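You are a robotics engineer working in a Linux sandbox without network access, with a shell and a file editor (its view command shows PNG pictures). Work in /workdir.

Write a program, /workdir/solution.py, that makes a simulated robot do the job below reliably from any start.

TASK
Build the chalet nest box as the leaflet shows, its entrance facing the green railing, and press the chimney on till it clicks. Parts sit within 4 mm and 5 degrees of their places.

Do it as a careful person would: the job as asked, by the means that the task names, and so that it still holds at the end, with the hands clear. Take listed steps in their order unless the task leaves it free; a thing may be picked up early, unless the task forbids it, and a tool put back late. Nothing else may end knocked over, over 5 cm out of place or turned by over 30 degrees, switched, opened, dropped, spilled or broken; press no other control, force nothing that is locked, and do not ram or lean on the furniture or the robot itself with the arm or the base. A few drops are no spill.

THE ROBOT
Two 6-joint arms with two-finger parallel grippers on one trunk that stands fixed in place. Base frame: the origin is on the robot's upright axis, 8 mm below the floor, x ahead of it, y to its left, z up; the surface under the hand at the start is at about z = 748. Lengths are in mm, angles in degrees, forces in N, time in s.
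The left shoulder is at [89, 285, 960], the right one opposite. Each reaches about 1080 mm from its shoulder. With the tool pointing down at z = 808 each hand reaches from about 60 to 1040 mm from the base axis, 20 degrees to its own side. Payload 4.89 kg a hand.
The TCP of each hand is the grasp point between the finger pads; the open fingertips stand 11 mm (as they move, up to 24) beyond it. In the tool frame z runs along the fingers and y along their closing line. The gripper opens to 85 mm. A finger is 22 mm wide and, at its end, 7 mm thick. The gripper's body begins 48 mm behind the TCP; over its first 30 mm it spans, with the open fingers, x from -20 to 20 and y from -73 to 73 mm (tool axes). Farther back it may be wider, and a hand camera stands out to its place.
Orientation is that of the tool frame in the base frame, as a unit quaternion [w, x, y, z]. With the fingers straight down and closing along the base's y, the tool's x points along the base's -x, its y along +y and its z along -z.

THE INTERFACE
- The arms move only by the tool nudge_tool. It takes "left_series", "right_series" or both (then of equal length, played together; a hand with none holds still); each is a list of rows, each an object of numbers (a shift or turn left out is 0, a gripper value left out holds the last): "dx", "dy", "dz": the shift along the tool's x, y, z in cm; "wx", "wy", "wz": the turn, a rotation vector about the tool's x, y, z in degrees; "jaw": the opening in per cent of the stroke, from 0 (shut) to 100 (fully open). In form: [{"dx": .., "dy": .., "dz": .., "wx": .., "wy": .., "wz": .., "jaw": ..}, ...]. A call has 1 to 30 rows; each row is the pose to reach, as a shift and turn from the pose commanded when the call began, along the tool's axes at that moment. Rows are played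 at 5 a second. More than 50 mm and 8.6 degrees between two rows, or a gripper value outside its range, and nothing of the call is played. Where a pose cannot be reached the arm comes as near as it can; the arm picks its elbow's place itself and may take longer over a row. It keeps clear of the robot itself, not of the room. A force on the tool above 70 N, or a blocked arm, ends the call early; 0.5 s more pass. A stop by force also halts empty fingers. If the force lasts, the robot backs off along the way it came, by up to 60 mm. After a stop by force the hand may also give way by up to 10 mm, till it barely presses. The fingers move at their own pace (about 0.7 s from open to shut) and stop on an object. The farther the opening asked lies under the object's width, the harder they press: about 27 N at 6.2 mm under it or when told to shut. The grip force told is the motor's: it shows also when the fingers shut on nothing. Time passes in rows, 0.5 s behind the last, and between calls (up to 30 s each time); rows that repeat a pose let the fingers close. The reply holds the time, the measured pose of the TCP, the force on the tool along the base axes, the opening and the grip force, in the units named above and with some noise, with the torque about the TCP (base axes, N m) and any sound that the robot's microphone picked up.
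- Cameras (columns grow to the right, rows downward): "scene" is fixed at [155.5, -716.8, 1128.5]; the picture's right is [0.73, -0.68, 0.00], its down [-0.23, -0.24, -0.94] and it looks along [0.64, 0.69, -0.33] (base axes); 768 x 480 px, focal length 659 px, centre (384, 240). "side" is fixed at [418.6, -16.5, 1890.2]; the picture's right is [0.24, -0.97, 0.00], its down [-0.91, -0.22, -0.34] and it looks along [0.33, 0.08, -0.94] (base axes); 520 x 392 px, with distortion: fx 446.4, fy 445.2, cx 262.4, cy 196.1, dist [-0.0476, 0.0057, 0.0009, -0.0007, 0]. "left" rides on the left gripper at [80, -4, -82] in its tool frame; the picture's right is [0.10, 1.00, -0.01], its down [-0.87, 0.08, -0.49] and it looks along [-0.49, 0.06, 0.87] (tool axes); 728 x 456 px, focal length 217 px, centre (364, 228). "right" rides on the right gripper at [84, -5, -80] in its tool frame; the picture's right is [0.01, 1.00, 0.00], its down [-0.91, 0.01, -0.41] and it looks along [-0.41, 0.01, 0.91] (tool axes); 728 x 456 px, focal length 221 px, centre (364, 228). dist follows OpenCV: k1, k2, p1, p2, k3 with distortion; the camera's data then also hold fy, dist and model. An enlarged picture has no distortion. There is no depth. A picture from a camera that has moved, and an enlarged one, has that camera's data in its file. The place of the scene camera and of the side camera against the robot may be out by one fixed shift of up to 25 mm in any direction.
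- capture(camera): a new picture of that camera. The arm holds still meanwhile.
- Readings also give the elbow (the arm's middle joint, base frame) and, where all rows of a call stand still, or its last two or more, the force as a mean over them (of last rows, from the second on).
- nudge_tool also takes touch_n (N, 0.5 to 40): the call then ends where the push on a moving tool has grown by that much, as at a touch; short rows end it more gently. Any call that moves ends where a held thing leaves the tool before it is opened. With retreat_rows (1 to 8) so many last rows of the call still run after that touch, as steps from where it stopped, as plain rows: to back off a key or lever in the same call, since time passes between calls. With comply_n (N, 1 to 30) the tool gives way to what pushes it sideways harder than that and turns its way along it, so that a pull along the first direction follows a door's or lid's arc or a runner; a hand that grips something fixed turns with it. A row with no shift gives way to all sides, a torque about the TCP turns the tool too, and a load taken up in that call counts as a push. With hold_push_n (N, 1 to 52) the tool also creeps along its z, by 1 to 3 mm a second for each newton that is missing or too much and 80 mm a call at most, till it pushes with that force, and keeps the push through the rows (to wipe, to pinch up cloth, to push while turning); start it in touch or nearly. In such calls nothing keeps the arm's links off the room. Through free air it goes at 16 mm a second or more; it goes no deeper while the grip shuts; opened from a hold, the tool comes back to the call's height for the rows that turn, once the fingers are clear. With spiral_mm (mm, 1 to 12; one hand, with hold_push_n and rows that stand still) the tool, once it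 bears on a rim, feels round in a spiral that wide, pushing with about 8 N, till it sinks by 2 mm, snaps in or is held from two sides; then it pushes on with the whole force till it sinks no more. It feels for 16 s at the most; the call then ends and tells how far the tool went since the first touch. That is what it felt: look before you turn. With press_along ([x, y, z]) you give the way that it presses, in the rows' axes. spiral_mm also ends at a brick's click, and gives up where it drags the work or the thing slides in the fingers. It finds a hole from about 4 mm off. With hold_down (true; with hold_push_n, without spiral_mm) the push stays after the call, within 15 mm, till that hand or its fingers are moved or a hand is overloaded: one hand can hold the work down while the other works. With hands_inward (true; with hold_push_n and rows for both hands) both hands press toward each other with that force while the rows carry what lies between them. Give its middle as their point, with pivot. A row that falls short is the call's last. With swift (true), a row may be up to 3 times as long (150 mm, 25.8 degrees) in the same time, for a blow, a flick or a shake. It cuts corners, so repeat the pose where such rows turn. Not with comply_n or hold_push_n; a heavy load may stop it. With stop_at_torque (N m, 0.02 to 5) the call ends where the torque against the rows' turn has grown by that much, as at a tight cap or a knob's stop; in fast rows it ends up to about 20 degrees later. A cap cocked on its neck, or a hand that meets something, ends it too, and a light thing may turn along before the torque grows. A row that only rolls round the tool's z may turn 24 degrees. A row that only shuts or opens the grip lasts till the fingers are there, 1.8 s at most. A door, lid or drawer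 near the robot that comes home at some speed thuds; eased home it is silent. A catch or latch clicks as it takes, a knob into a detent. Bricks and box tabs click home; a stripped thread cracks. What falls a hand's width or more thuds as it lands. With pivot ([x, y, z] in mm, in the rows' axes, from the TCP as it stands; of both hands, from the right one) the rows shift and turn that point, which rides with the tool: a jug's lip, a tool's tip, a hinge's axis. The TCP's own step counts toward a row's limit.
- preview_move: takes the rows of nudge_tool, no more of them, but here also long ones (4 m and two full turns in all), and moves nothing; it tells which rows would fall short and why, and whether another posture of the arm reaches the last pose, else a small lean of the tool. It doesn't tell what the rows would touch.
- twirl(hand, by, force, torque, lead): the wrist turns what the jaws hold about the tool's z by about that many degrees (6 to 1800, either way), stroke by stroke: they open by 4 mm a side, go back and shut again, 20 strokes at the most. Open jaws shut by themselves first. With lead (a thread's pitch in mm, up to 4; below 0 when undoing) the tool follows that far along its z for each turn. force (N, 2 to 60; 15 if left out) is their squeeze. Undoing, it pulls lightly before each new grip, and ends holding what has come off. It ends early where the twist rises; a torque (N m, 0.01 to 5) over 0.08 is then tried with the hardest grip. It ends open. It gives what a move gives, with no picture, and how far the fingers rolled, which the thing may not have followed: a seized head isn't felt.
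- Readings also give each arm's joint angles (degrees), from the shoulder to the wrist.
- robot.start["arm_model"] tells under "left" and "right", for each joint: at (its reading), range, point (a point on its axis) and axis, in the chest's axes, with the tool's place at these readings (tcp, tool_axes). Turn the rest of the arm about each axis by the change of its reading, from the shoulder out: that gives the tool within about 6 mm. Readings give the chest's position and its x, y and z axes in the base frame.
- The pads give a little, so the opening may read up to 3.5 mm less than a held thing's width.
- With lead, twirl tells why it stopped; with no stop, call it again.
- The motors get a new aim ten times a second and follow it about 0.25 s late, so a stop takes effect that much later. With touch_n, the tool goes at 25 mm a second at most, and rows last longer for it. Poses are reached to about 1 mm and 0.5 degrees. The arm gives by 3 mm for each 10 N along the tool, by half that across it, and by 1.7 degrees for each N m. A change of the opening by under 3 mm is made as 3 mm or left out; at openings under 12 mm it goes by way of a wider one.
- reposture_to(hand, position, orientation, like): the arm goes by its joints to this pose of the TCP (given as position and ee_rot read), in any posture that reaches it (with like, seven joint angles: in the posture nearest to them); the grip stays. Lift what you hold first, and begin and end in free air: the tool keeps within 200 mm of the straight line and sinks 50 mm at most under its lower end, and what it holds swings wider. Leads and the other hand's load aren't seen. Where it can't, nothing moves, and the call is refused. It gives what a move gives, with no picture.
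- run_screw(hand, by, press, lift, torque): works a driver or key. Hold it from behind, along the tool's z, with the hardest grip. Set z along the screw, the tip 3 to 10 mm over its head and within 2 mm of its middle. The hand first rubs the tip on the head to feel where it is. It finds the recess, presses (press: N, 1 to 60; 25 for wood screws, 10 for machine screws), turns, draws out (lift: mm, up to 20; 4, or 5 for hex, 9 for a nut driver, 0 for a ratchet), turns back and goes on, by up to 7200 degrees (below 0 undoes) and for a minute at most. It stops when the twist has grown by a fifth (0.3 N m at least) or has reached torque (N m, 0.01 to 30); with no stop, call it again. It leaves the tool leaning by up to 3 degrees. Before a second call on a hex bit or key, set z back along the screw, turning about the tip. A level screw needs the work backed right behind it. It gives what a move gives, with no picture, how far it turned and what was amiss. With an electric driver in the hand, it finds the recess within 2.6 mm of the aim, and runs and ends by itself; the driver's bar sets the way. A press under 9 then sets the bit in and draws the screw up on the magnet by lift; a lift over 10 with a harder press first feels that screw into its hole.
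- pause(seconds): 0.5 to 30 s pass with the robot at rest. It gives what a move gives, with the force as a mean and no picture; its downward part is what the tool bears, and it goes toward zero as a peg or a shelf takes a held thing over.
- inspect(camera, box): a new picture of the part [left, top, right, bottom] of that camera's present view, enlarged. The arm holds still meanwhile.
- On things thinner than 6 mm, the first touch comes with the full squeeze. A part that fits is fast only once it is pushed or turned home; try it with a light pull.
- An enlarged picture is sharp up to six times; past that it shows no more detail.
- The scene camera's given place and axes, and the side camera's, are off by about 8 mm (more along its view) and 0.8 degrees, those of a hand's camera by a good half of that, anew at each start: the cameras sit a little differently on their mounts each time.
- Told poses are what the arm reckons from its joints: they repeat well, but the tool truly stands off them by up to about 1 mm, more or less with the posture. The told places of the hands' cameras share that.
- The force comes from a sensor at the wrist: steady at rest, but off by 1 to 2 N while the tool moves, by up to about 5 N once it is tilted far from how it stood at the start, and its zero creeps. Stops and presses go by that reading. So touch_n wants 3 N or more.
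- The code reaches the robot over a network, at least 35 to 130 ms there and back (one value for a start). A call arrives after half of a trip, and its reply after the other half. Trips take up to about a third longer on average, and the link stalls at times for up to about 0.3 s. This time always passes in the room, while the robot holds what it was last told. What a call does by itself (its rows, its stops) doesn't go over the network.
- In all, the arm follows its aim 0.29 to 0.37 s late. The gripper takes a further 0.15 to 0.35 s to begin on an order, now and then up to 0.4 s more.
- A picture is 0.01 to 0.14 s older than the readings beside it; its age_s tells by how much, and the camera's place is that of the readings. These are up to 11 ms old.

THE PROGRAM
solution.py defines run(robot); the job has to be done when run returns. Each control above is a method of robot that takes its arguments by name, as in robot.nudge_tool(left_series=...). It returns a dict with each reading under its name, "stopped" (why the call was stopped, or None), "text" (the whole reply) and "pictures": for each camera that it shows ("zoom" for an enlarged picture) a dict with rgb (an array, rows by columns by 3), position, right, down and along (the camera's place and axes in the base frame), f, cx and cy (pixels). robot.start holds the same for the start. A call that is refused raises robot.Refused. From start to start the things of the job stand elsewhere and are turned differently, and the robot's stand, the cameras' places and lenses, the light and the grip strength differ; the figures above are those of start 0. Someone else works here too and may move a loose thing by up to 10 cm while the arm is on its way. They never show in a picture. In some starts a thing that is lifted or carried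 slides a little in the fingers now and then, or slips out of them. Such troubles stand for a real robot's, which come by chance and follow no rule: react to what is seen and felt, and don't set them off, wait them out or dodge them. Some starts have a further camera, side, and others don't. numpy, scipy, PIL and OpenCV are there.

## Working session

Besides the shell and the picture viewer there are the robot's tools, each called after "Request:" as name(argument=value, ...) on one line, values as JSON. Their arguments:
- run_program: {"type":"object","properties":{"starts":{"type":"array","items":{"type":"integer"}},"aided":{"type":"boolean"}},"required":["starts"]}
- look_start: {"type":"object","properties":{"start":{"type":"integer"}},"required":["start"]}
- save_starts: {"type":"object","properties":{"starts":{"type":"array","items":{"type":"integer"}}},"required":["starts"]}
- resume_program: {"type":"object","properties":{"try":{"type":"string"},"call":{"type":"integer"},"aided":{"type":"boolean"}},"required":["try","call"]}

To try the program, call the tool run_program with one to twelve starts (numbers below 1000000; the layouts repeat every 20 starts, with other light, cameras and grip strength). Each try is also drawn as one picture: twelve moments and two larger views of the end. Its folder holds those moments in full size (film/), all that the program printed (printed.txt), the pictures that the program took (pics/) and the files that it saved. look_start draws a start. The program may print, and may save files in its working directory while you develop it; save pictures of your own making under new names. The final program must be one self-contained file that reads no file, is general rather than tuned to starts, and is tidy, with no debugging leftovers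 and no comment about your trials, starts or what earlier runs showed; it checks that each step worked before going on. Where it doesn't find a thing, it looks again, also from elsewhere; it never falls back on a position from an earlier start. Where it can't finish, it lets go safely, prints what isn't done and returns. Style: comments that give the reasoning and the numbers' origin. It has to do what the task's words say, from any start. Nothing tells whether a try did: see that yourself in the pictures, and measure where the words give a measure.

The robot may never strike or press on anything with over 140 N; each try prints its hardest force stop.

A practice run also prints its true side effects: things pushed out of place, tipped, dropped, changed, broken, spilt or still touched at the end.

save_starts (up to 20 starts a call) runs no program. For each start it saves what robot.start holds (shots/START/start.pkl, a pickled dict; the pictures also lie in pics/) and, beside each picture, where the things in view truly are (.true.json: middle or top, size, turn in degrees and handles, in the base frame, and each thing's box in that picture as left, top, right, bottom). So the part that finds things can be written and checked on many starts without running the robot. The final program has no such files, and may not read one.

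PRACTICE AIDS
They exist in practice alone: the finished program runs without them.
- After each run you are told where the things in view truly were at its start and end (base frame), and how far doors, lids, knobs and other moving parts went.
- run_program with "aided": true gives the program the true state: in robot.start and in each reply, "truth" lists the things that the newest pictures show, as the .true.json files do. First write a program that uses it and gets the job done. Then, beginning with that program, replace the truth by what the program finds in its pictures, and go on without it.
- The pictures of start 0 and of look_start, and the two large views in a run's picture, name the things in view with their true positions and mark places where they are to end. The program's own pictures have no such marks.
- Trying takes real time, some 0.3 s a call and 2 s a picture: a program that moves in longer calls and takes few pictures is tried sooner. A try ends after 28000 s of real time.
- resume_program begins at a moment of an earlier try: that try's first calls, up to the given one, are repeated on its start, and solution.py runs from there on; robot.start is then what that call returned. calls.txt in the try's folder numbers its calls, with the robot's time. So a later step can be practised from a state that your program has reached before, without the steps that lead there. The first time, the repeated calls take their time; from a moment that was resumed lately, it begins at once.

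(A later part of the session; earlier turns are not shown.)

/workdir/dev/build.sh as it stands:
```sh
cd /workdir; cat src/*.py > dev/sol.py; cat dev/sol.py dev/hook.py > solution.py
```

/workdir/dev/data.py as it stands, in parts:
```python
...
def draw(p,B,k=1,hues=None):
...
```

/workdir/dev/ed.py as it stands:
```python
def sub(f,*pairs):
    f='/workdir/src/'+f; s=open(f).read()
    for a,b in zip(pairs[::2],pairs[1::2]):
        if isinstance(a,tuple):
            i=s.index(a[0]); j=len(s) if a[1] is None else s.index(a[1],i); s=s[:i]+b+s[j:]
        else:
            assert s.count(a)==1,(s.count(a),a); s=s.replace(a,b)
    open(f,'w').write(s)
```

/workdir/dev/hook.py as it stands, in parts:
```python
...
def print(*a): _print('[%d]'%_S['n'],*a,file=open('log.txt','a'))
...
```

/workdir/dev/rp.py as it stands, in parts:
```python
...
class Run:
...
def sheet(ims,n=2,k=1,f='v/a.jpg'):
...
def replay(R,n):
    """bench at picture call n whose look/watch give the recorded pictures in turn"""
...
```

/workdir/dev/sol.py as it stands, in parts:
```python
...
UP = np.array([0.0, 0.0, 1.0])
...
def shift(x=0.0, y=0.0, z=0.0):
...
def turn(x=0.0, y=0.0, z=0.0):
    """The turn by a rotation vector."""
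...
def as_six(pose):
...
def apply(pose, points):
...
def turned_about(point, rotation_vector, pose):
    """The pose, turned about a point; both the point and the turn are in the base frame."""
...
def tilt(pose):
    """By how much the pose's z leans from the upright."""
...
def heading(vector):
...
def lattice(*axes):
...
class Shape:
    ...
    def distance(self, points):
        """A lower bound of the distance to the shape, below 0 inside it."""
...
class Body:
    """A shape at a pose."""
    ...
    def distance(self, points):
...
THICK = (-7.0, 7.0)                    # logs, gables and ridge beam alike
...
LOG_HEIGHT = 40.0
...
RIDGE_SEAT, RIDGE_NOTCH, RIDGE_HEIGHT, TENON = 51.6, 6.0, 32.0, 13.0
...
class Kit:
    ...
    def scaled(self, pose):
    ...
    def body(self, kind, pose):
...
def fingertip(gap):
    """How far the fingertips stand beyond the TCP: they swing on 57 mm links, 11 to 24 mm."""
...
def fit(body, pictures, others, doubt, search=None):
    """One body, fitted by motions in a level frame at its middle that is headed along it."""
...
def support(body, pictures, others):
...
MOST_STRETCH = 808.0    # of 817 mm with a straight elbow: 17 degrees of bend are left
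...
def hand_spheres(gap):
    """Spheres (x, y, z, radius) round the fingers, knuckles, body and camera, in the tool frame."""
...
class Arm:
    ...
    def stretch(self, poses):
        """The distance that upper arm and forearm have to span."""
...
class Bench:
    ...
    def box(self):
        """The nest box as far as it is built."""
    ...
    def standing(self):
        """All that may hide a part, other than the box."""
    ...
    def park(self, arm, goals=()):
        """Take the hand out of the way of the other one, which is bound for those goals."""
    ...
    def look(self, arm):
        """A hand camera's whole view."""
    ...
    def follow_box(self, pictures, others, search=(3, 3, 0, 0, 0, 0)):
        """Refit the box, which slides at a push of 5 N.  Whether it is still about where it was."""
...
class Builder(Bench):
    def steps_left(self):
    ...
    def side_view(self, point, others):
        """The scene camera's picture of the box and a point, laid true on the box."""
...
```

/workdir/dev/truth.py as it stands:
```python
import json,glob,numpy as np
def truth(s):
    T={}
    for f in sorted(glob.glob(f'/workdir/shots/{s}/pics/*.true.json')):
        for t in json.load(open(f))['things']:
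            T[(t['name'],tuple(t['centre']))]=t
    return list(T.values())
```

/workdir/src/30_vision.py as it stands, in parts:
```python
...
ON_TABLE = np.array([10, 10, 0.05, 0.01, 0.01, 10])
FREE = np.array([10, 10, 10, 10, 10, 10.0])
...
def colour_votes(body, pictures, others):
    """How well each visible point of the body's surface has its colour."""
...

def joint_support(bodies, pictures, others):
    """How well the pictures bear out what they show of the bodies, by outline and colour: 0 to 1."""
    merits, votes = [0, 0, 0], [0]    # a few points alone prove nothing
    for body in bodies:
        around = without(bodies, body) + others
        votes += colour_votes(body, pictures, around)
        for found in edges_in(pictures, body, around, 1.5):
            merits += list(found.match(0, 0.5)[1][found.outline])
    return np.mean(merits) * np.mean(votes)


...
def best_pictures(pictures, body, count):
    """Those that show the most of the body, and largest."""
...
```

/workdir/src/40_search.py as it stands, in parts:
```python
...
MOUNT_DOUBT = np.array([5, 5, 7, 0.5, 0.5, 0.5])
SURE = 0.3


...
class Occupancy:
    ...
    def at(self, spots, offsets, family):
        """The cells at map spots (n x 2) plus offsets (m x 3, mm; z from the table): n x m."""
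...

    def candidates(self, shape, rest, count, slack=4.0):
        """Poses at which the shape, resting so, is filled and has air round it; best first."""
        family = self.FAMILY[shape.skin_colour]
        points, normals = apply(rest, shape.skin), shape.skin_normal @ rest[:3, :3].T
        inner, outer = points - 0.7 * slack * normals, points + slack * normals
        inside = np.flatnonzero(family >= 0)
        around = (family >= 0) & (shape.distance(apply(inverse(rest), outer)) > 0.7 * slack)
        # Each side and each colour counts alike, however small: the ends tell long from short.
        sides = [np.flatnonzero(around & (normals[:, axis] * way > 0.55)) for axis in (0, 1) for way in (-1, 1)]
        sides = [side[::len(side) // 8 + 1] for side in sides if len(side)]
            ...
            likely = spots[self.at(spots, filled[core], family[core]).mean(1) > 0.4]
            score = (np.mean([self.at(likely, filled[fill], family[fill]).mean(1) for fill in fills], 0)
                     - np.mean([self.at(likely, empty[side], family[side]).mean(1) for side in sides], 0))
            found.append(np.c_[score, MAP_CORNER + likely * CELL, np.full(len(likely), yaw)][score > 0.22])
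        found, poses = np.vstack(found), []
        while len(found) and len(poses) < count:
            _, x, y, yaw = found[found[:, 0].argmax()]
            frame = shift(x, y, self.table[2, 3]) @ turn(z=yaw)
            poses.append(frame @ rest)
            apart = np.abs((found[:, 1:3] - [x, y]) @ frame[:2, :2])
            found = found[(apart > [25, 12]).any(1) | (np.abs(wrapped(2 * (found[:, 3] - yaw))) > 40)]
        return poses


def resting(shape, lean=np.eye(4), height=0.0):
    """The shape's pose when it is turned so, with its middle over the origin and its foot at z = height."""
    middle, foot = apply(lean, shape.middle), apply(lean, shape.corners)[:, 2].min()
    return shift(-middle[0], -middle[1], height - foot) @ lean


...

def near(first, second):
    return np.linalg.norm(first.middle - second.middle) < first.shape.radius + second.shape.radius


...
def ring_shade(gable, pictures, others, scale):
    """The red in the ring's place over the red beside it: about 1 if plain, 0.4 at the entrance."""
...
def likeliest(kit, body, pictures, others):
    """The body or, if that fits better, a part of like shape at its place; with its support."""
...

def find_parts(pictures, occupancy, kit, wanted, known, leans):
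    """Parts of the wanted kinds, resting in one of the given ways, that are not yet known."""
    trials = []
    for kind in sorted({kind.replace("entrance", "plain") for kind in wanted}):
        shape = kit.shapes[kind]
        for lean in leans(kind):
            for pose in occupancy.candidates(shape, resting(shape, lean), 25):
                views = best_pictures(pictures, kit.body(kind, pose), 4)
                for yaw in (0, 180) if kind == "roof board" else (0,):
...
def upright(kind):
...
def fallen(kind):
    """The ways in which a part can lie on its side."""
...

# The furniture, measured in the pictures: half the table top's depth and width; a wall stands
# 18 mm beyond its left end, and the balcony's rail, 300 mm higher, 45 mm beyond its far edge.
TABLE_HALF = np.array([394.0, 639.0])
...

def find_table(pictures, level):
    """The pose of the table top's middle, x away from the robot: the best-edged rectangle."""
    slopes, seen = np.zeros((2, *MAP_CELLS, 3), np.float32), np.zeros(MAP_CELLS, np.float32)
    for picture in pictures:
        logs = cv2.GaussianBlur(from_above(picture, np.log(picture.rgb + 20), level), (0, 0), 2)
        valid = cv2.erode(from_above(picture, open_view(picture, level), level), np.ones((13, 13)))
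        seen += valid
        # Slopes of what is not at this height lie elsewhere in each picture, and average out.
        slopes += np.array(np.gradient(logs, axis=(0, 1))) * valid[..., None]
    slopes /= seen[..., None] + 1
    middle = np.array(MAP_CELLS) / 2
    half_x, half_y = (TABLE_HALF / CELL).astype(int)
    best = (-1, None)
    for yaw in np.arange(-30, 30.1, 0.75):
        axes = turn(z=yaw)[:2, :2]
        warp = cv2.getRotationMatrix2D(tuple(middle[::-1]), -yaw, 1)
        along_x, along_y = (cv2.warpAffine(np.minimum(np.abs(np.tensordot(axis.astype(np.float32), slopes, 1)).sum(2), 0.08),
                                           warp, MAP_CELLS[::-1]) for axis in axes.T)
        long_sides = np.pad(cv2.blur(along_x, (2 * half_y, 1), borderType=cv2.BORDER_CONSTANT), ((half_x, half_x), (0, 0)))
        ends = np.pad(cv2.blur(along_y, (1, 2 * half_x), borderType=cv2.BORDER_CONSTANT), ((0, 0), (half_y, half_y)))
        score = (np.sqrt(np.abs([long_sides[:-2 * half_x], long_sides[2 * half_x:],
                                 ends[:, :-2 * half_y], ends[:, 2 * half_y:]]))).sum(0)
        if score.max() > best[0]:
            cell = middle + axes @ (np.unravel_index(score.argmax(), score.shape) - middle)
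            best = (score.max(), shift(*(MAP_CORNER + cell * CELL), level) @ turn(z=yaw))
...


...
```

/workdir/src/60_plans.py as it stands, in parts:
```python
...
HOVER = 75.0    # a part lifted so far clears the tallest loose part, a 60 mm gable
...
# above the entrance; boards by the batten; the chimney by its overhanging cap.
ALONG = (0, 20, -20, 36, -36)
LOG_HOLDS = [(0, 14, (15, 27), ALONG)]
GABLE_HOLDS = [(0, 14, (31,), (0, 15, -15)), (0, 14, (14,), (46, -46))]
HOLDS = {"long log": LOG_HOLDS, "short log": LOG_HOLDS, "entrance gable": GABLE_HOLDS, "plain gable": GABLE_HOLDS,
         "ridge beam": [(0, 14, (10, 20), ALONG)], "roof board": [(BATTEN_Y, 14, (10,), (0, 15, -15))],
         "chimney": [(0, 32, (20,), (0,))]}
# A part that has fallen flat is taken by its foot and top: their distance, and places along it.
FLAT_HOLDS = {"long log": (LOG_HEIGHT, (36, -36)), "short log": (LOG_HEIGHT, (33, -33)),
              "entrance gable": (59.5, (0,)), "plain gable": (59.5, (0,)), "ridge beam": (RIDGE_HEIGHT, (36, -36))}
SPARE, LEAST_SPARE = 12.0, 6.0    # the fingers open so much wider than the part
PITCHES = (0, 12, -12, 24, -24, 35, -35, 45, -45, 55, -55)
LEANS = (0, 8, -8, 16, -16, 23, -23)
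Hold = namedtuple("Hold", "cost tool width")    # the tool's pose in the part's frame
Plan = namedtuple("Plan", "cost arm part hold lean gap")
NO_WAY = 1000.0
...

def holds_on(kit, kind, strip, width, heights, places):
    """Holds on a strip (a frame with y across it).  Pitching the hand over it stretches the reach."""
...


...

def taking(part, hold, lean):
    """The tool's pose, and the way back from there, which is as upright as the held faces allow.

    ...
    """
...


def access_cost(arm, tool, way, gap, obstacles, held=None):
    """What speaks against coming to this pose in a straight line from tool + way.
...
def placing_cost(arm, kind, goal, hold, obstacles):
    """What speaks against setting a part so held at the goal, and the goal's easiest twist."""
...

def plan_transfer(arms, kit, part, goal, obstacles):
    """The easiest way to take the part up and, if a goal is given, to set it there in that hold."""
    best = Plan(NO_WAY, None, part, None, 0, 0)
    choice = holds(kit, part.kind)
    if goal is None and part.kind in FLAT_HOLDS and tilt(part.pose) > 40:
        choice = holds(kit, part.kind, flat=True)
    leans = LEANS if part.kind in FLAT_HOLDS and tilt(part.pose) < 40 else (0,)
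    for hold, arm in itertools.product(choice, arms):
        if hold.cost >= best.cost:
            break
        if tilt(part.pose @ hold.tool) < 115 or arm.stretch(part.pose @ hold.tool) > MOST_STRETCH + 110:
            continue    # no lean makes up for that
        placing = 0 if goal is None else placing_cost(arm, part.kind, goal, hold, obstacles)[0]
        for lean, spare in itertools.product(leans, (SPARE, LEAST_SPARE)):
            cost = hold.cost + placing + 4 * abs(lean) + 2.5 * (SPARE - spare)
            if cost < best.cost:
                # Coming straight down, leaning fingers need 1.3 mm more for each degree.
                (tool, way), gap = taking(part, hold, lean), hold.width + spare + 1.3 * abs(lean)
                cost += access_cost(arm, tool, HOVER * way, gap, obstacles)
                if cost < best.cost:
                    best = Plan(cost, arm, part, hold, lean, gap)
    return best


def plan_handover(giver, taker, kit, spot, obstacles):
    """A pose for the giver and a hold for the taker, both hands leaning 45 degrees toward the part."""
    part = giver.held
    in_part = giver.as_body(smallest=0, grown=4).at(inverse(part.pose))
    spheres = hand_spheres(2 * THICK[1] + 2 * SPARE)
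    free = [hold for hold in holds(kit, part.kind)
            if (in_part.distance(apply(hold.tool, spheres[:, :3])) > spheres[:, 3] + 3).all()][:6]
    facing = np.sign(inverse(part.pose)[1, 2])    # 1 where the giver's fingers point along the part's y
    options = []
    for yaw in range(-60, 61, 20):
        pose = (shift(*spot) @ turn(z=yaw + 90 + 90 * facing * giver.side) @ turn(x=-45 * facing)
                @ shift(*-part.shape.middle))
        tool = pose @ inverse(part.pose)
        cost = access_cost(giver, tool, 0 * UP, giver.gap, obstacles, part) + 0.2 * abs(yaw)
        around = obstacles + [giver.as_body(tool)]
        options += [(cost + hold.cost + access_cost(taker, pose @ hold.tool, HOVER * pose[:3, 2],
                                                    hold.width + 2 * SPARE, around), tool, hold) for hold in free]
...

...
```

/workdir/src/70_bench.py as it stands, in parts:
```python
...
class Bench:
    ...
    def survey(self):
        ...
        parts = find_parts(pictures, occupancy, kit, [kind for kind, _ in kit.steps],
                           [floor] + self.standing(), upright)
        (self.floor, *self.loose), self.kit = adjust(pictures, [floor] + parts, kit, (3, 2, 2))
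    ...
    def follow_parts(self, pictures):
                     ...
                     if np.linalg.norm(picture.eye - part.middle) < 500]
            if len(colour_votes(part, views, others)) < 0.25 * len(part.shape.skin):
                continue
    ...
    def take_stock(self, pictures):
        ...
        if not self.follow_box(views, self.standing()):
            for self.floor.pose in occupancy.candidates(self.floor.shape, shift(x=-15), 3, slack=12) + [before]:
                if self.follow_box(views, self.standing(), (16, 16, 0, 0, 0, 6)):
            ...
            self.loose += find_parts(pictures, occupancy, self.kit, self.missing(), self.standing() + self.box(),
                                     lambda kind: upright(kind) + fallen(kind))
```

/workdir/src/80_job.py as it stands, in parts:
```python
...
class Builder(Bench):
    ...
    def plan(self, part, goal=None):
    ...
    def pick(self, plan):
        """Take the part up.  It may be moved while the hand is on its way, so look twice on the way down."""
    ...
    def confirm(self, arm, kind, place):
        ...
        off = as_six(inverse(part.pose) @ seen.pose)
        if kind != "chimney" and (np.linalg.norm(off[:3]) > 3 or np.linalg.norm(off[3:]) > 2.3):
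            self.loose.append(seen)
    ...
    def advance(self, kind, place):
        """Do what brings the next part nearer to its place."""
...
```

View /workdir/runs/014_start3/film.png

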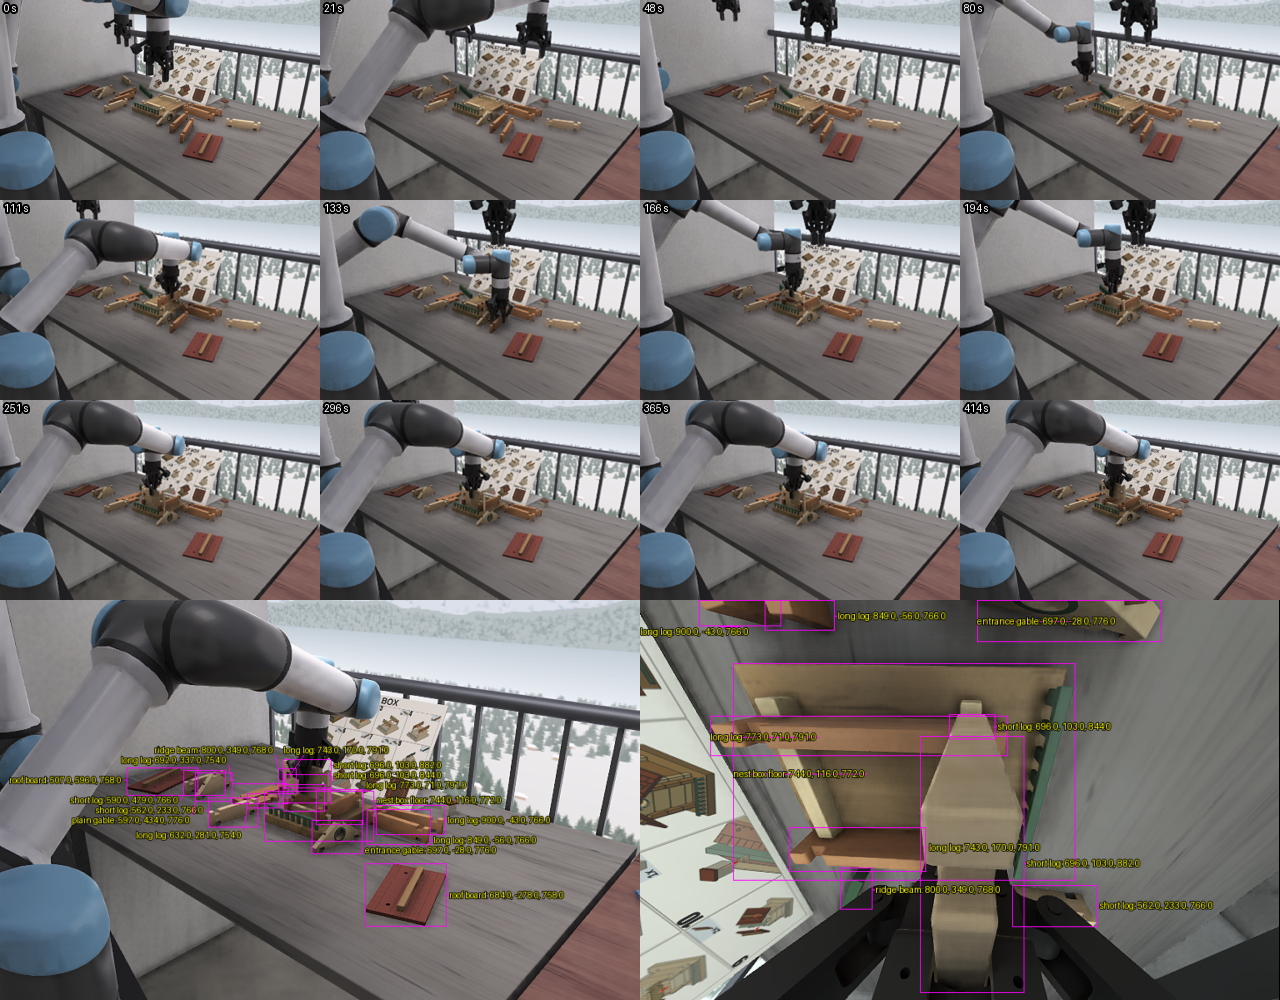

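```bash
cd /workdir && cat dev/data.py | head -60; cat dev/t_meas.py; cat > /tmp/c.py <<'E'
import sys; sys.path.insert(0,'dev')
from rp import *
import sol
R=Run('014_3'); ims=[]
for n in (73,117,138):
    B=replay(R,n); kind,place=B.steps_left()[0]; arm=B.arms[R.S[n]['cam']]
    close=B.look(arm)
    B.follow_box([close], B.standing() + [B.kit.body(kind, B.floor.pose @ place)])
    part, others = B.kit.body(kind, B.floor.pose @ place), B.standing() + B.box()
    pictures = [close, B.side_view(part.middle, B.standing() + [part])]
    seen = fit(part, pictures, others, [3, 3, 3, 2, 3, 2], (2, 2, 7, 0, 6, 0))
    print(n,as_six(inverse(part.pose)@seen.pose),support(seen,pictures,others),support(part,pictures,others))
    ims+=[draw(p,others+[seen]) for p in pictures]
sheet(ims)
E
python /tmp/c.py
```

```text
import sys; sys.path.insert(0,'/workdir/dev')
import json,glob,os
from sol import *
import sol
from truth import truth
def raw(f):
    d=json.load(open(f[:-4]+'.json')); d['rgb']=cv2.imread(f)[...,::-1].copy(); return d
def make_kit(s): return Kit(s).shapes
def true_bodies(T,kit,s):
    B=[]
    for t in T:
        n=t['name']; yaw=t['yaw']+(-90 if n in('nest box floor',) else 90 if n=='roof board' else 0); n=n.replace('nest box ','')
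        sh=kit[n]; B.append(Body(n,sh,shift(*t['centre'][:2],t['foot_top_z'][0])@turn(z=yaw)@shift(-sh.middle[0],0,0)))
    return B
def true_scale(T):
    N={'nest box floor':[190,230],'long log':[180],'short log':[150],'ridge beam':[200]}
    return np.mean([t['size'][i]/v for t in {t['name']:t for t in T}.values() if t['name'] in N for i,v in enumerate(N[t['name']])])
def draw(p,B,k=1,hues=None):
    im=cv2.resize(np.clip(p.rgb[...,::-1],0,255).astype(np.uint8),None,fx=k,fy=k,interpolation=cv2.INTER_CUBIC)
    for b in B:
        i,pts,o,ol=b.shape.contour(apply(inverse(b.pose),p.eye)); pts=apply(b.pose,pts); s=p.shows(pts,[c for c in B if c is not b])
        for uv,l in zip(p.project(pts[s])[0],ol[s]): cv2.circle(im,tuple(((uv+.5)*k*16-8).astype(int).tolist()),12,(255,255,0) if l else (255,0,255),-1,cv2.LINE_AA,4)
    for g in p.screens:
        for pr in g.shape.prisms:
            uv,d=p.project(apply(g.pose,pr.corners))
            if d.min()>5: cv2.polylines(im,[cv2.convexHull((uv*k).astype(np.int32))],True,(0,200,0))
    return im
RUNS=['runs/004_start19']+sorted(glob.glob('runs/005_start*'))
def load_run(d):
    n=int(d.split('start')[1]); cams={h:Camera() for h in HANDS}; P=[]
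    st={}
    for h in HANDS:
        import pickle
        p=Picture(raw(f"{d}/pics/000_{h}.png"),cams[h]); pos=pickle.load(open(f'shots/{n%20}/start.pkl','rb'))[h+'_position']
        if n>19: q=json.load(open(f'{d}/pics/00{5 if h=="left" else 6}_{h}.json'))['position']; q0=json.load(open(f'{d}/pics/00{2 if h=="left" else 3}_{h}.json'))['position']; sg=SIDE[h]; oy=sg*(q[0]-700); ox=sg*(q[1]-q0[1]+oy); pos=p.told[:3,3]+[ox,-oy,1090-q0[2]]
        st[h]=inverse(p.told)@shift(*pos)@turn(y=180)
    g=gripper_shape(85); nz=0
    for f in sorted(glob.glob(d+'/pics/*.png')):
        b=os.path.basename(f)[:-4]; i,c=b.split('_')
        if i=='000' or c=='scene': continue
        z=c=='zoom'
        if z: c=HANDS[nz//5]; nz+=1
        p=Picture(raw(f),cams[c]); p.screens=[Body('hand',g,p.told@st[c],2.5)]; p.hand=c; p.name=b; P.append(p)
    return n,cams,P
def load_cal(d):
    import pickle
    n,cams,P=load_run(d); c=pickle.load(open('dev/cal0.pkl','rb'))[d]
    for h in HANDS: cams[h].mount=c['mount'][h]; cams[h].grey=c['grey'][h]
    return n,cams,P
from rp import *
def whisk(p,bodies,others,k,centre,w=240,h=300):
    im=cv2.resize(np.clip(p.rgb[...,::-1],0,255).astype(np.uint8),None,fx=k,fy=k,interpolation=cv2.INTER_CUBIC)
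    for b in bodies:
        e=Edges(p,b,without(bodies,b)+others,1.5)
        if not e.count: continue
        off,m=e.match(0,0.5)
        for uv,a,o,mm,pm,l in zip(e.pixels,e.across,off,m,e.per_mm,e.outline):
            P=lambda q:tuple(((q+.5)*k*16-8).astype(int).tolist())
            cv2.circle(im,P(uv),20,((0,255,0) if l else (255,255,0)) if mm>.3 else (0,0,255) if l else (255,0,255),-1,cv2.LINE_AA,4)
    c=np.clip(p.project(centre)[0].astype(int),[w//2,h//2],p.size-[w//2,h//2])
    return im[(c[1]-h//2)*k:(c[1]+h//2)*k,(c[0]-w//2)*k:(c[0]+w//2)*k]
if __name__=='__main__':
    R=Run(sys.argv[1]); n=int(sys.argv[2]); B=R.bench(n); P=[R.pic(n,B),R.pic(n+1,B)]; q=list(P); B.look=B.watch=lambda *a,**k:q.pop(0)
    arm=[a for a in B.arms if a.held][0]; h=arm.held.pose; f=B.floor.pose
    print(B.measure(arm,10),as_six(inverse(f)@B.floor.pose),as_six(inverse(h)@arm.held.pose))
    part=arm.held.at(arm.pose@arm.held.pose)
    cv2.imwrite('v/a.jpg',np.hstack([whisk(P[0],B.box()+[part],B.standing(),3,apply(arm.pose,[30,0,20]),220),whisk(P[1],B.box()+[part],B.standing(),3,part.middle-[0,0,30],320)]),[1,90])
73 [-2.2 -0.3 -0.9 -0.7  0.1 -0.3] 0.7785107224793115 0.6242744790249627
117 [0.2 1.4 0.1 2.6 0.2 0.3] 0.719661687053691 0.6303989176641455
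138 [0.4 1.6 0.1 2.5 0.2 0.1] 0.6821002042197853 0.6125962193360427
```

View /workdir/v/a.jpg

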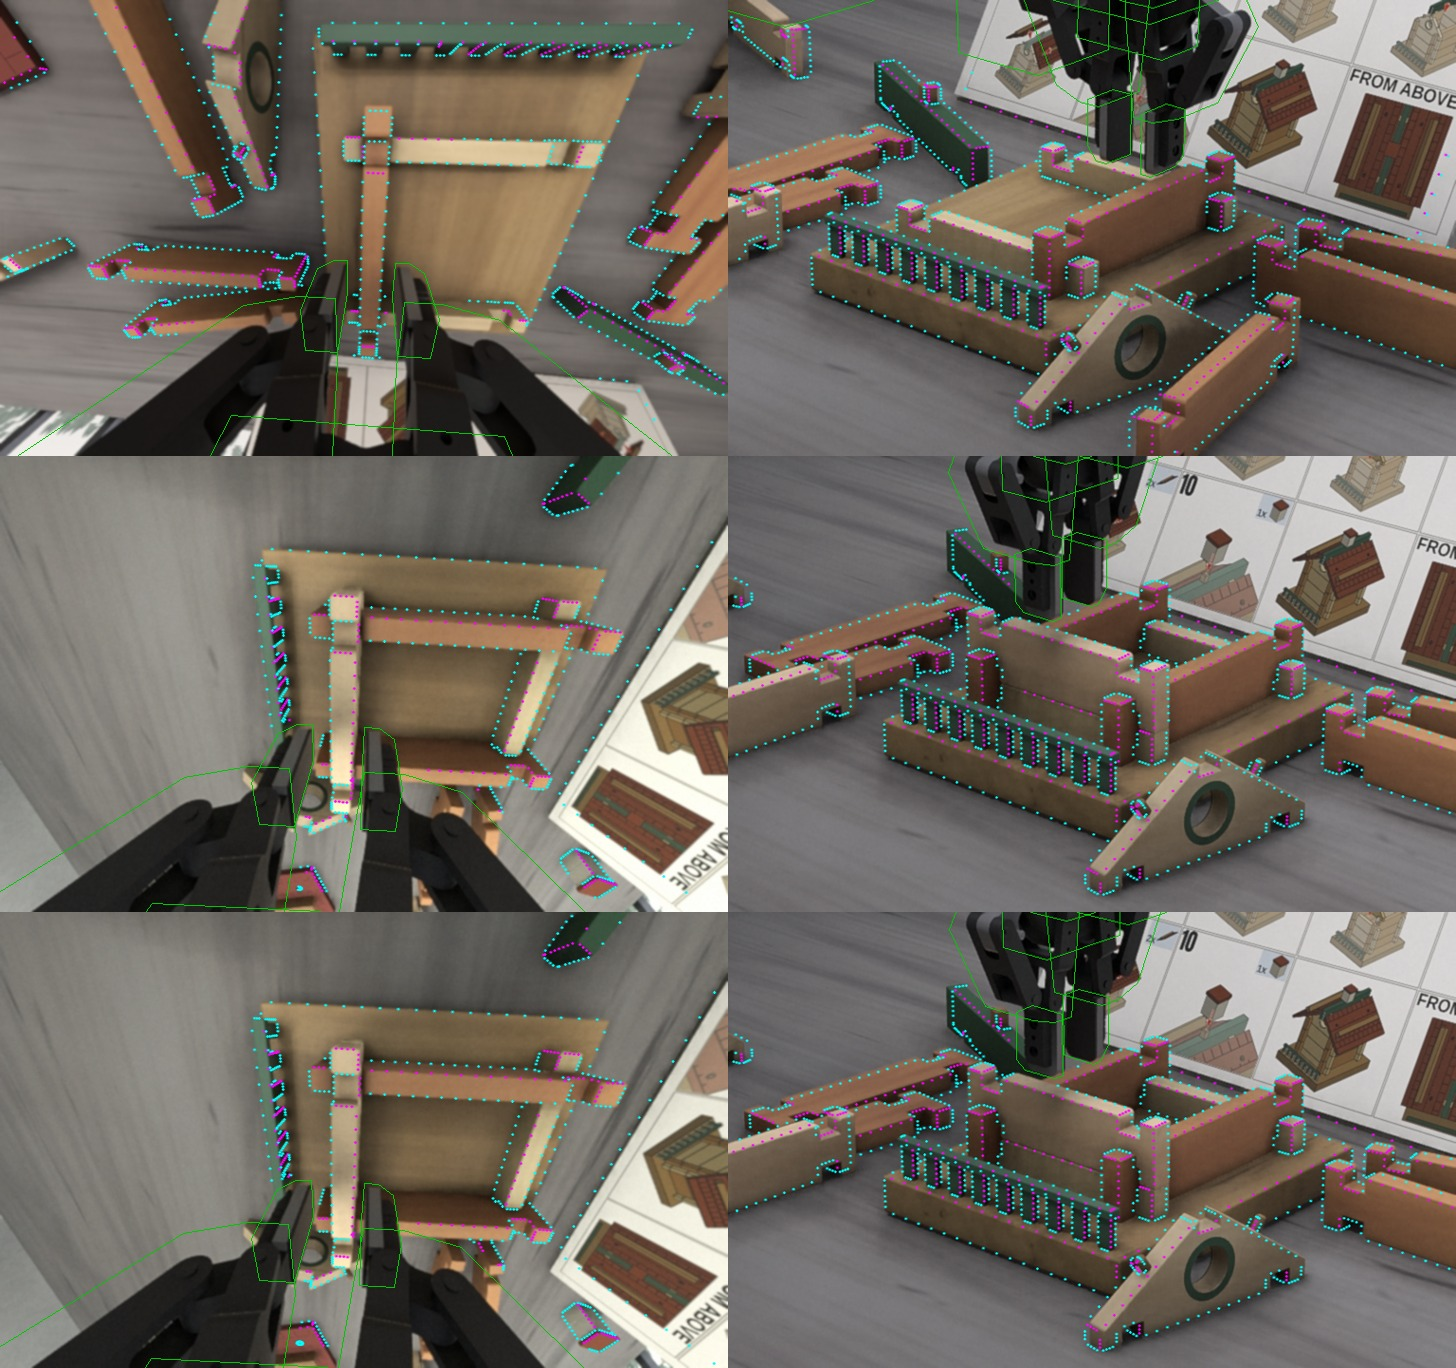

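```bash
cd /workdir && cat > /tmp/e.py <<'E'
import sys; sys.path.insert(0,'dev')
from ed import sub
sub('80_job.py',
'''(np.linalg.norm(off[:3]) > 3 or np.linalg.norm(off[3:]) > 2.3)''','''(np.abs(off) > [3.5, 3.5, 3, 5, 2.3, 2.3]).any()''')
E
python /tmp/e.py; mkdir -p exp; cat > exp/flat.py <<'E'
def go(B):
    for a in B.arms: B.park(a)
    for part in [p for p in B.loose if tilt(p.pose)>40]:
        kind,place=B.steps_left()[0]
        B.pick(B.plan(part))
        B.advance(kind,place)
E
python - <<'E'
import sys; sys.path.insert(0,'/workdir/dev')
from rp import *
R=Run('014_3'); print([(k,s['by']) for k,s in R.S.items() if 44<k<60])
E
python dev/resume.py 014_3 55 exp/flat.py
```

```text
[(46, 'glance'), (48, 'glance'), (50, 'glance'), (52, 'glance'), (55, 'sight'), (57, 'sight')]
```

Request:
resume_program(try="014_start3", call=55, aided=true)

```text
start 3: the program crashed; ended at 104 s after 1 calls; force stops 0; side effects: none; picture: runs/015_start3/film.png
truly, at the start (base frame, mm): nest box floor middle [745.0, 118.0, 772.0], turned -74.0 degrees; long log middle [849.0, -56.0, 766.0], turned -75.0 degrees; long log middle [900.0, -43.0, 766.0], turned -63.0 degrees; short log middle [590.0, 479.0, 766.0], turned -163.0 degrees; short log middle [562.0, 239.0, 766.0], turned -166.0 degrees; long log middle [683.0, 362.0, 766.0], turned 23.0 degrees; long log middle [695.0, -162.0, 766.0], turned 35.0 degrees; short log middle [799.0, 590.0, 766.0], turned -97.0 degrees; short log middle [929.0, -255.0, 766.0], turned 129.0 degrees; long log middle [714.0, -83.0, 766.0], turned 28.0 degrees; long log middle [627.0, 303.0, 766.0], turned 15.0 degrees; entrance gable middle [697.0, -28.0, 776.0], turned -174.0 degrees; plain gable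 middle [597.0, 434.0, 776.0], turned 25.0 degrees; ridge beam middle [800.0, 349.0, 768.0], turned -101.0 degrees; roof board middle [507.0, 596.0, 758.0], turned 122.0 degrees; roof board middle [684.0, -278.0, 758.0], turned -57.0 degrees
truly, at the end (base frame, mm): nest box floor middle [745.0, 118.0, 772.0], turned -74.0 degrees; long log middle [849.0, -56.0, 766.0], turned -75.0 degrees; long log middle [900.0, -43.0, 766.0], turned -63.0 degrees; short log middle [590.0, 479.0, 766.0], turned -163.0 degrees; short log middle [562.0, 233.0, 766.0], turned -170.0 degrees; long log middle [692.0, 337.0, 754.0], turned 11.0 degrees; long log middle [695.0, -162.0, 766.0], turned 35.0 degrees; short log middle [799.0, 590.0, 766.0], turned -97.0 degrees; short log middle [929.0, -255.0, 766.0], turned 129.0 degrees; long log middle [714.0, -83.0, 766.0], turned 28.0 degrees; long log middle [632.0, 281.0, 754.0], turned 9.0 degrees; entrance gable middle [697.0, -28.0, 776.0], turned -174.0 degrees; plain gable middle [597.0, 434.0, 776.0], turned 25.0 degrees; ridge beam middle [800.0, 349.0, 768.0], turned -101.0 degrees; roof board middle [507.0, 596.0, 758.0], turned 122.0 degrees; roof board middle [684.0, -278.0, 758.0], turned -57.0 degrees
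Traceback (most recent call last):
  File "solution.py", line 1926, in run
    go(restore(Builder(r),s))
    ~~^^^^^^^^^^^^^^^^^^^^^^^
  File "solution.py", line 1920, in go
    B.pick(B.plan(part))
    ~~~~~~^^^^^^^^^^^^^^
  File "solution.py", line 1865, in g
    b=before(self,*a,**k) if before else None
      ~~~~~~^^^^^^^^^^^^^
  File "solution.py", line 1883, in <lambda>
    _wrap(Builder,'pick',lambda B,r,b,p,*a:print('  picked d',as_six(inverse(b)@p.part.pose),'gap',p.arm.gap,'sup %.2f'%_S['sup']),lambda B,p,*a:(print('PICK',p.part.kind,p.part.middle,p.arm.hand,'cost %.0f pitch %.0f lean %d gap %.0f'%(p.cost,np.degrees(np.arcsin(p.hold.tool[2,0])),p.lean,p.gap),p.hold.tool[:3,3],'t',p.arm.reading['t']),p.part.pose)[1])
                                                                                                                                                                                         ^^^^^^^^^^
AttributeError: 'NoneType' object has no attribute 'hand'
```

```bash
cd /workdir && d=$(ls -d runs/* | tail -1); echo $d; cut -c1-260 $d/log.txt; tail -20 $d/printed.txt
```

```text
runs/015_start3
Traceback (most recent call last):
  File "solution.py", line 1926, in run
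    go(restore(Builder(r),s))
    ~~^^^^^^^^^^^^^^^^^^^^^^^
  File "solution.py", line 1920, in go
    B.pick(B.plan(part))
    ~~~~~~^^^^^^^^^^^^^^
  File "solution.py", line 1865, in g
    b=before(self,*a,**k) if before else None
      ~~~~~~^^^^^^^^^^^^^
  File "solution.py", line 1883, in <lambda>
    _wrap(Builder,'pick',lambda B,r,b,p,*a:print('  picked d',as_six(inverse(b)@p.part.pose),'gap',p.arm.gap,'sup %.2f'%_S['sup']),lambda B,p,*a:(print('PICK',p.part.kind,p.part.middle,p.arm.hand,'cost %.0f pitch %.0f lean %d gap %.0f'%(p.cost,np.degrees(np.arcsin(p.hold.tool[2,0])),p.lean,p.gap),p.hold.tool[:3,3],'t',p.arm.reading['t']),p.part.pose)[1])
                                                                                                                                                                                         ^^^^^^^^^^
AttributeError: 'NoneType' object has no attribute 'hand'cut: runs/015_start3/log.txt: No such file or directory
```

```bash
cd /workdir && cat > /tmp/e.py <<'E'
import sys; sys.path.insert(0,'dev')
from ed import sub
sub('60_plans.py',
'ALONG = (0, 20, -20, 36, -36)','ALONG = (0, 20, -20, 36, -36, 52, -52, 68, -68, 84, -84)',
'GABLE_HOLDS = [(0, 14, (31,), (0, 15, -15)), (0, 14, (14,), (46, -46))]','GABLE_HOLDS = [(0, 14, (31,), (0, 15, -15)), (0, 14, (14,), (46, -46))]',
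('# A part that has fallen flat','SPARE, LEAST'),
'''# A part that has fallen flat is taken by its foot and top: their distance, and places along it.
FLAT_HOLDS = {"long log": (LOG_HEIGHT, ALONG), "short log": (LOG_HEIGHT, ALONG), "ridge beam": (RIDGE_HEIGHT, ALONG),
              "entrance gable": (59.5, (0,)), "plain gable": (59.5, (0,))}
''',
('def holds_on','def taking'),
'''def holds_on(kit, kind, strip, width, heights, places, best=0):
    """Holds on a strip (a frame with y across it).  Pitching the hand over it stretches the reach."""
    width, heights, places = (np.multiply(size, kit.scale) for size in (width, heights, places))
    shape, spheres = kit.shapes[kind], hand_spheres(width + 10)
    for yaw, pitch, height, x in itertools.product(range(0, 360, 90 if kind == "chimney" else 180),
                                                   PITCHES, heights, places[np.abs(places) < shape.high[0]]):
        # The pads' middle, 10 mm behind their 22 mm wide ends, lies so far over their lowest corner.
        rise = 10 * np.cos(np.radians(pitch)) + 11 * np.sin(np.radians(abs(pitch)))
        tool = (kit.scaled(strip) @ shift(x, 0, height + rise) @ turn(z=yaw) @ turn(y=180 + pitch)
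                @ shift(z=10 - fingertip(width)))
        cost = abs(pitch) * (1 + abs(pitch) / 60) + 0.7 * abs(abs(x) - best) + 2 * (height - heights[0])
        if (shape.distance(apply(tool, spheres[:, :3])) > spheres[:, 3]).all():
            yield Hold(cost + 2 * max(abs(x) - 40, 0), tool, width)


@functools.cache
def holds(kit, kind, flat=False):
    """All holds on a part that stands, or that lies flat; the plainest come first."""
    if flat:    # 36 mm off the middle leaves the middle to the other hand
        width, places = FLAT_HOLDS[kind]
        strips = [(shift(0, y, width / 2) @ turn(x=90 * np.sign(y)), width, (3.5, 8), places, 36) for y in THICK]
    else:
        strips = [(shift(y=y), *rest) for y, *rest in HOLDS[kind]]
    return sorted((hold for strip in strips for hold in holds_on(kit, kind, *strip)), key=lambda hold: hold.cost)


''',
('def plan_transfer','def plan_handover'),
'''def plan_transfer(arms, kit, part, goal, obstacles):
    """The easiest way to take the part up and, if a goal is given, to set it there in that hold."""
    best = Plan(NO_WAY, None, part, None, 0, 0)
    choice = [(hold, LEANS if part.kind in FLAT_HOLDS else (0,)) for hold in holds(kit, part.kind)]
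    if goal is None and part.kind in FLAT_HOLDS and tilt(part.pose) > 30:
        choice += [(hold, (0,)) for hold in holds(kit, part.kind, flat=True)]
    for (hold, leans), arm in itertools.product(choice, arms):
        if (hold.cost >= best.cost or tilt(part.pose @ hold.tool) < 115
                or arm.stretch(part.pose @ hold.tool) > MOST_STRETCH + 110):
            continue    # no lean makes up for that
        placing = 0 if goal is None else placing_cost(arm, part.kind, goal, hold, obstacles)[0]
        for lean, spare in itertools.product(leans, (SPARE, LEAST_SPARE)):
            cost = hold.cost + placing + 4 * abs(lean) + 2.5 * (SPARE - spare)
            if cost < best.cost:
                # Coming straight down, leaning fingers need 1.3 mm more for each degree.
                (tool, way), gap = taking(part, hold, lean), hold.width + spare + 1.3 * abs(lean)
                cost += access_cost(arm, tool, HOVER * way, gap, obstacles)
                if cost < best.cost:
                    best = Plan(cost, arm, part, hold, lean, gap)
    return best


def pokes(arms, point, obstacles, yaws=(0,)):
    """Ways (cost, arm, tool) to bring the lowest corner of the shut fingertips down to a point."""
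    for arm, pitch, yaw in itertools.product(arms, (0, 10, 20, 30, 45), yaws):
        tool = turn(z=heading(point - arm.base)) @ turn(y=180 - pitch) @ turn(z=yaw)
        corners = apply(tool, lattice((-11, 11), (-7, 7), [fingertip(0)]))
        tool = shift(*point - corners[corners[:, 2] < corners[:, 2].min() + 0.1].mean(0)) @ tool
        cost = pitch + access_cost(arm, tool, HOVER * UP, 0, obstacles)
        if cost < NO_WAY:
            yield cost, arm, tool


def plan_shove(arms, kit, part, table, obstacles):
    """A push (cost, arm, tool, stroke) that slides a wedged or far part to where it can be taken."""
    best = (NO_WAY, None, None, None)
    for length, yaw in itertools.product((40, 80, 130), range(0, 360, 90)):
        way = turn(z=heading(part.pose[:3, 0]) + yaw)[:3, 0]
        moved = part.at(shift(*length * way) @ part.pose)
        if not on_table(table, moved.corners) or any(
                overlap(part.at(shift(*share * length * way) @ part.pose), body)
                for share in (0.25, 0.5, 0.75, 1) for body in obstacles if hasattr(body.shape, "skin")):
            continue
        # The fingertips come down 20 mm behind it, and low enough to catch a part that lies flat.
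        point = part.middle + way * (((part.corners - part.middle) @ way).min() - 20)
        point[2] = part.corners[:, 2].min() + 4
        then = length + min(plan_transfer(arms, kit, moved, None, obstacles).cost, NO_WAY / 2)
        for cost, arm, tool in pokes(arms, point, obstacles + [part], (0, 45, 90, 135)):
            cost += then + access_cost(arm, tool, (length + 12) * way, 0, obstacles)
            if cost < best[0]:
                best = (cost, arm, tool, (length + 12) * way)
    return best


''')
sub('40_search.py',
('def find_parts','# The furniture, measured'),
'''def refit_standing(body, pictures, others):
    """Close neighbours may have drawn a fit off, along or across; so try farther in both ways."""
    for search in ((5, 16, 0, 0, 0, 8), (30, 3, 0, 0, 0, 2)):
        body = max(body, fit(body, pictures, others, ON_TABLE, search), key=lambda one: support(one, pictures, others))
    return body


def refit_leaning(body, pictures, others):
    """The fit of a part that may lean on something, or lie with one end on it."""
    score = support(body, pictures, others)
    for search in ((0, 10, 10, 30, 0, 0), (0, 0, 10, 0, 12, 6), (15, 3, 3, 0, 0, 0), (0, 4, 4, 16, 0, 0)):
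        moved = fit(body, pictures, others, FREE, search)
        gain = support(moved, pictures, others) - score
        if gain > 0.03:    # more freedom alone gains about that much
            body, score = moved, score + gain
    return body


def find_parts(pictures, occupancy, kit, wanted, known, fallen=False):
    """Parts of the wanted kinds that are not yet known: standing ones, or fallen ones too."""
    trials = []
    for kind in sorted({kind.replace("entrance", "plain") for kind in wanted}):
        shape = kit.shapes[kind]
        for roll in FALLEN_ROLLS.get(kind, (0, 35, 65, 90)) if fallen else (0,):
            for pose in occupancy.candidates(shape, resting(shape, turn(x=roll)), known, 5 if fallen else 25):
                views = best_pictures(pictures, kit.body(kind, pose), 4)
                for yaw in (0, 180) if kind == "roof board" or roll else (0,):
                    body = kit.body(kind, turned_about(apply(pose, shape.middle), yaw * UP, pose))
                    body = fit(body, views, known, ON_TABLE, (9, 9, 0, 0, 0, 400 / shape.radius))
                    trials.append((support(body, views, known), body, views))
    # The best are taken first.  What they hide no longer counts against the others.
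    found, wanted, refitted = [], list(wanted), []
    while trials and wanted:
        trials.sort(key=lambda trial: -trial[0])
        rough = [trial for trial in trials[:6 if fallen else 1] if trial[1] not in refitted and trial[0] > SURE / 2]
        score, body, views = (rough or trials)[0]
        trials = [trial for trial in trials if trial[1] is not body]
        if rough:
            body = refit_standing(body, views, known + found)
            body = refit_leaning(body, views, known + found) if fallen else body
            score, body = likeliest(kit, body, views, known + found)
            refitted.append(body)
            trials.append((score, body, views))
            continue
        if score < SURE:
            break
        if "gable" in body.kind:
            shade = ring_shade(body, best_pictures(pictures, body, 10), known + found, kit.scale)
            if shade is None:
                continue
            body.kind = "entrance gable" if shade < 0.8 else "plain gable"
        if "log" in body.kind and tilt(body.pose) > 90:    # a log is the same either way up
            body.pose = body.pose @ shift(z=body.shape.high[2]) @ turn(x=180)
        if (body.kind in wanted and well_seen(body, views, known + found)
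                and not any(overlap(body, other) for other in known + found)):
            wanted.remove(body.kind)
            found.append(body)
            trials = [(support(one, views, known + found) if near(one, body) else score, one, views)
                      for score, one, views in trials if not overlap(one, body)]
    return found


''',
'SURE = 0.3\n','''SURE = 0.3    # a part that is there has a support of 0.5 to 0.9, one that is not has less than 0.2
FALLEN_ROLLS = {"roof board": (0,), "chimney": (0, 90, 180)}
''',
'def candidates(self, shape, rest, count, slack=4.0):\n        """Poses at which the shape, resting so, is filled and has air round it; best first."""',
'def candidates(self, shape, rest, known, count, slack=4.0):\n        """Free poses at which the shape, resting so, is filled and has air round it; best first."""',
'            poses.append(frame @ rest)\n','''            if not any(overlap(Body("trial", shape, frame @ rest), body, 0.3) for body in known):
                poses.append(frame @ rest)
''',
'shift(x=-15), 3, slack=12','shift(x=-15), [], 3, slack=12',
('def resting','def near'),
'''def resting(shape, lean):
    """The shape's pose when it is turned so, with its middle over the origin and its foot at z = 0."""
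    middle, foot = apply(lean, shape.middle), apply(lean, shape.corners)[:, 2].min()
    return shift(-middle[0], -middle[1], -foot) @ lean


def overlap(first, second, share=0.08):
    """Whether two bodies claim the same room, with more than that share of either."""
    return near(first, second) and any(
        (a.distance(apply(b.pose, b.shape.skin - 3 * b.shape.skin_normal)) < 0).mean() > share
        for a, b in ((first, second), (second, first)))


''',
'def find_table(','''def on_table(table, points):
    return (np.abs(apply(inverse(table), points)[:, :2]) < TABLE_HALF - 25).all()


def find_table(''')
sub('30_vision.py','def joint_support','''def well_seen(body, pictures, others):
    """A free view shows about 0.4 of a part's surface."""
    return len(colour_votes(body, pictures, others)) > 0.25 * len(body.shape.skin)


def joint_support''')
sub('70_bench.py',
'[floor] + self.standing(), upright)','[floor] + self.standing())',
'if len(colour_votes(part, views, others)) < 0.25 * len(part.shape.skin):','if not well_seen(part, views, others):',
'shift(x=-15), 3, slack=12','shift(x=-15), [], 3, slack=12',
'lambda kind: upright(kind) + fallen(kind))','fallen=True)')
E
python /tmp/e.py; sh dev/build.sh; cat dev/t_find.py
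```

```text
from t_det import *
for a in sys.argv[1:]:
    R=Run(a); B,P=survey_pics(R); kit=B.kit; t0=time.time()
    T=true_bodies([t for t in truth(R.n%20) if t['name'].replace('nest box ','') in kit.shapes],kit.shapes,1)
    F=find_parts(P,Occupancy(P,B.table,B.furniture[:1]),kit,[k for k,_ in kit.steps],[B.floor]+B.furniture[:1],upright)
    S=[support(f,best_pictures(P,f,4),without(F,f)+[B.floor]) for f in F]
    print(a,len(F),'min sup %.2f %s'%(min(S),F[np.argmin(S)].kind),'wrong',[(f.kind,f.middle) for f in F if f.kind!='chimney' and not any(t.kind==f.kind and np.linalg.norm((t.middle-f.middle)[:2])<5 and (f.kind!='roof board' or t.pose[:3,0]@f.pose[:3,0]>.99) for t in T)],'%.0fs'%(time.time()-t0))
```

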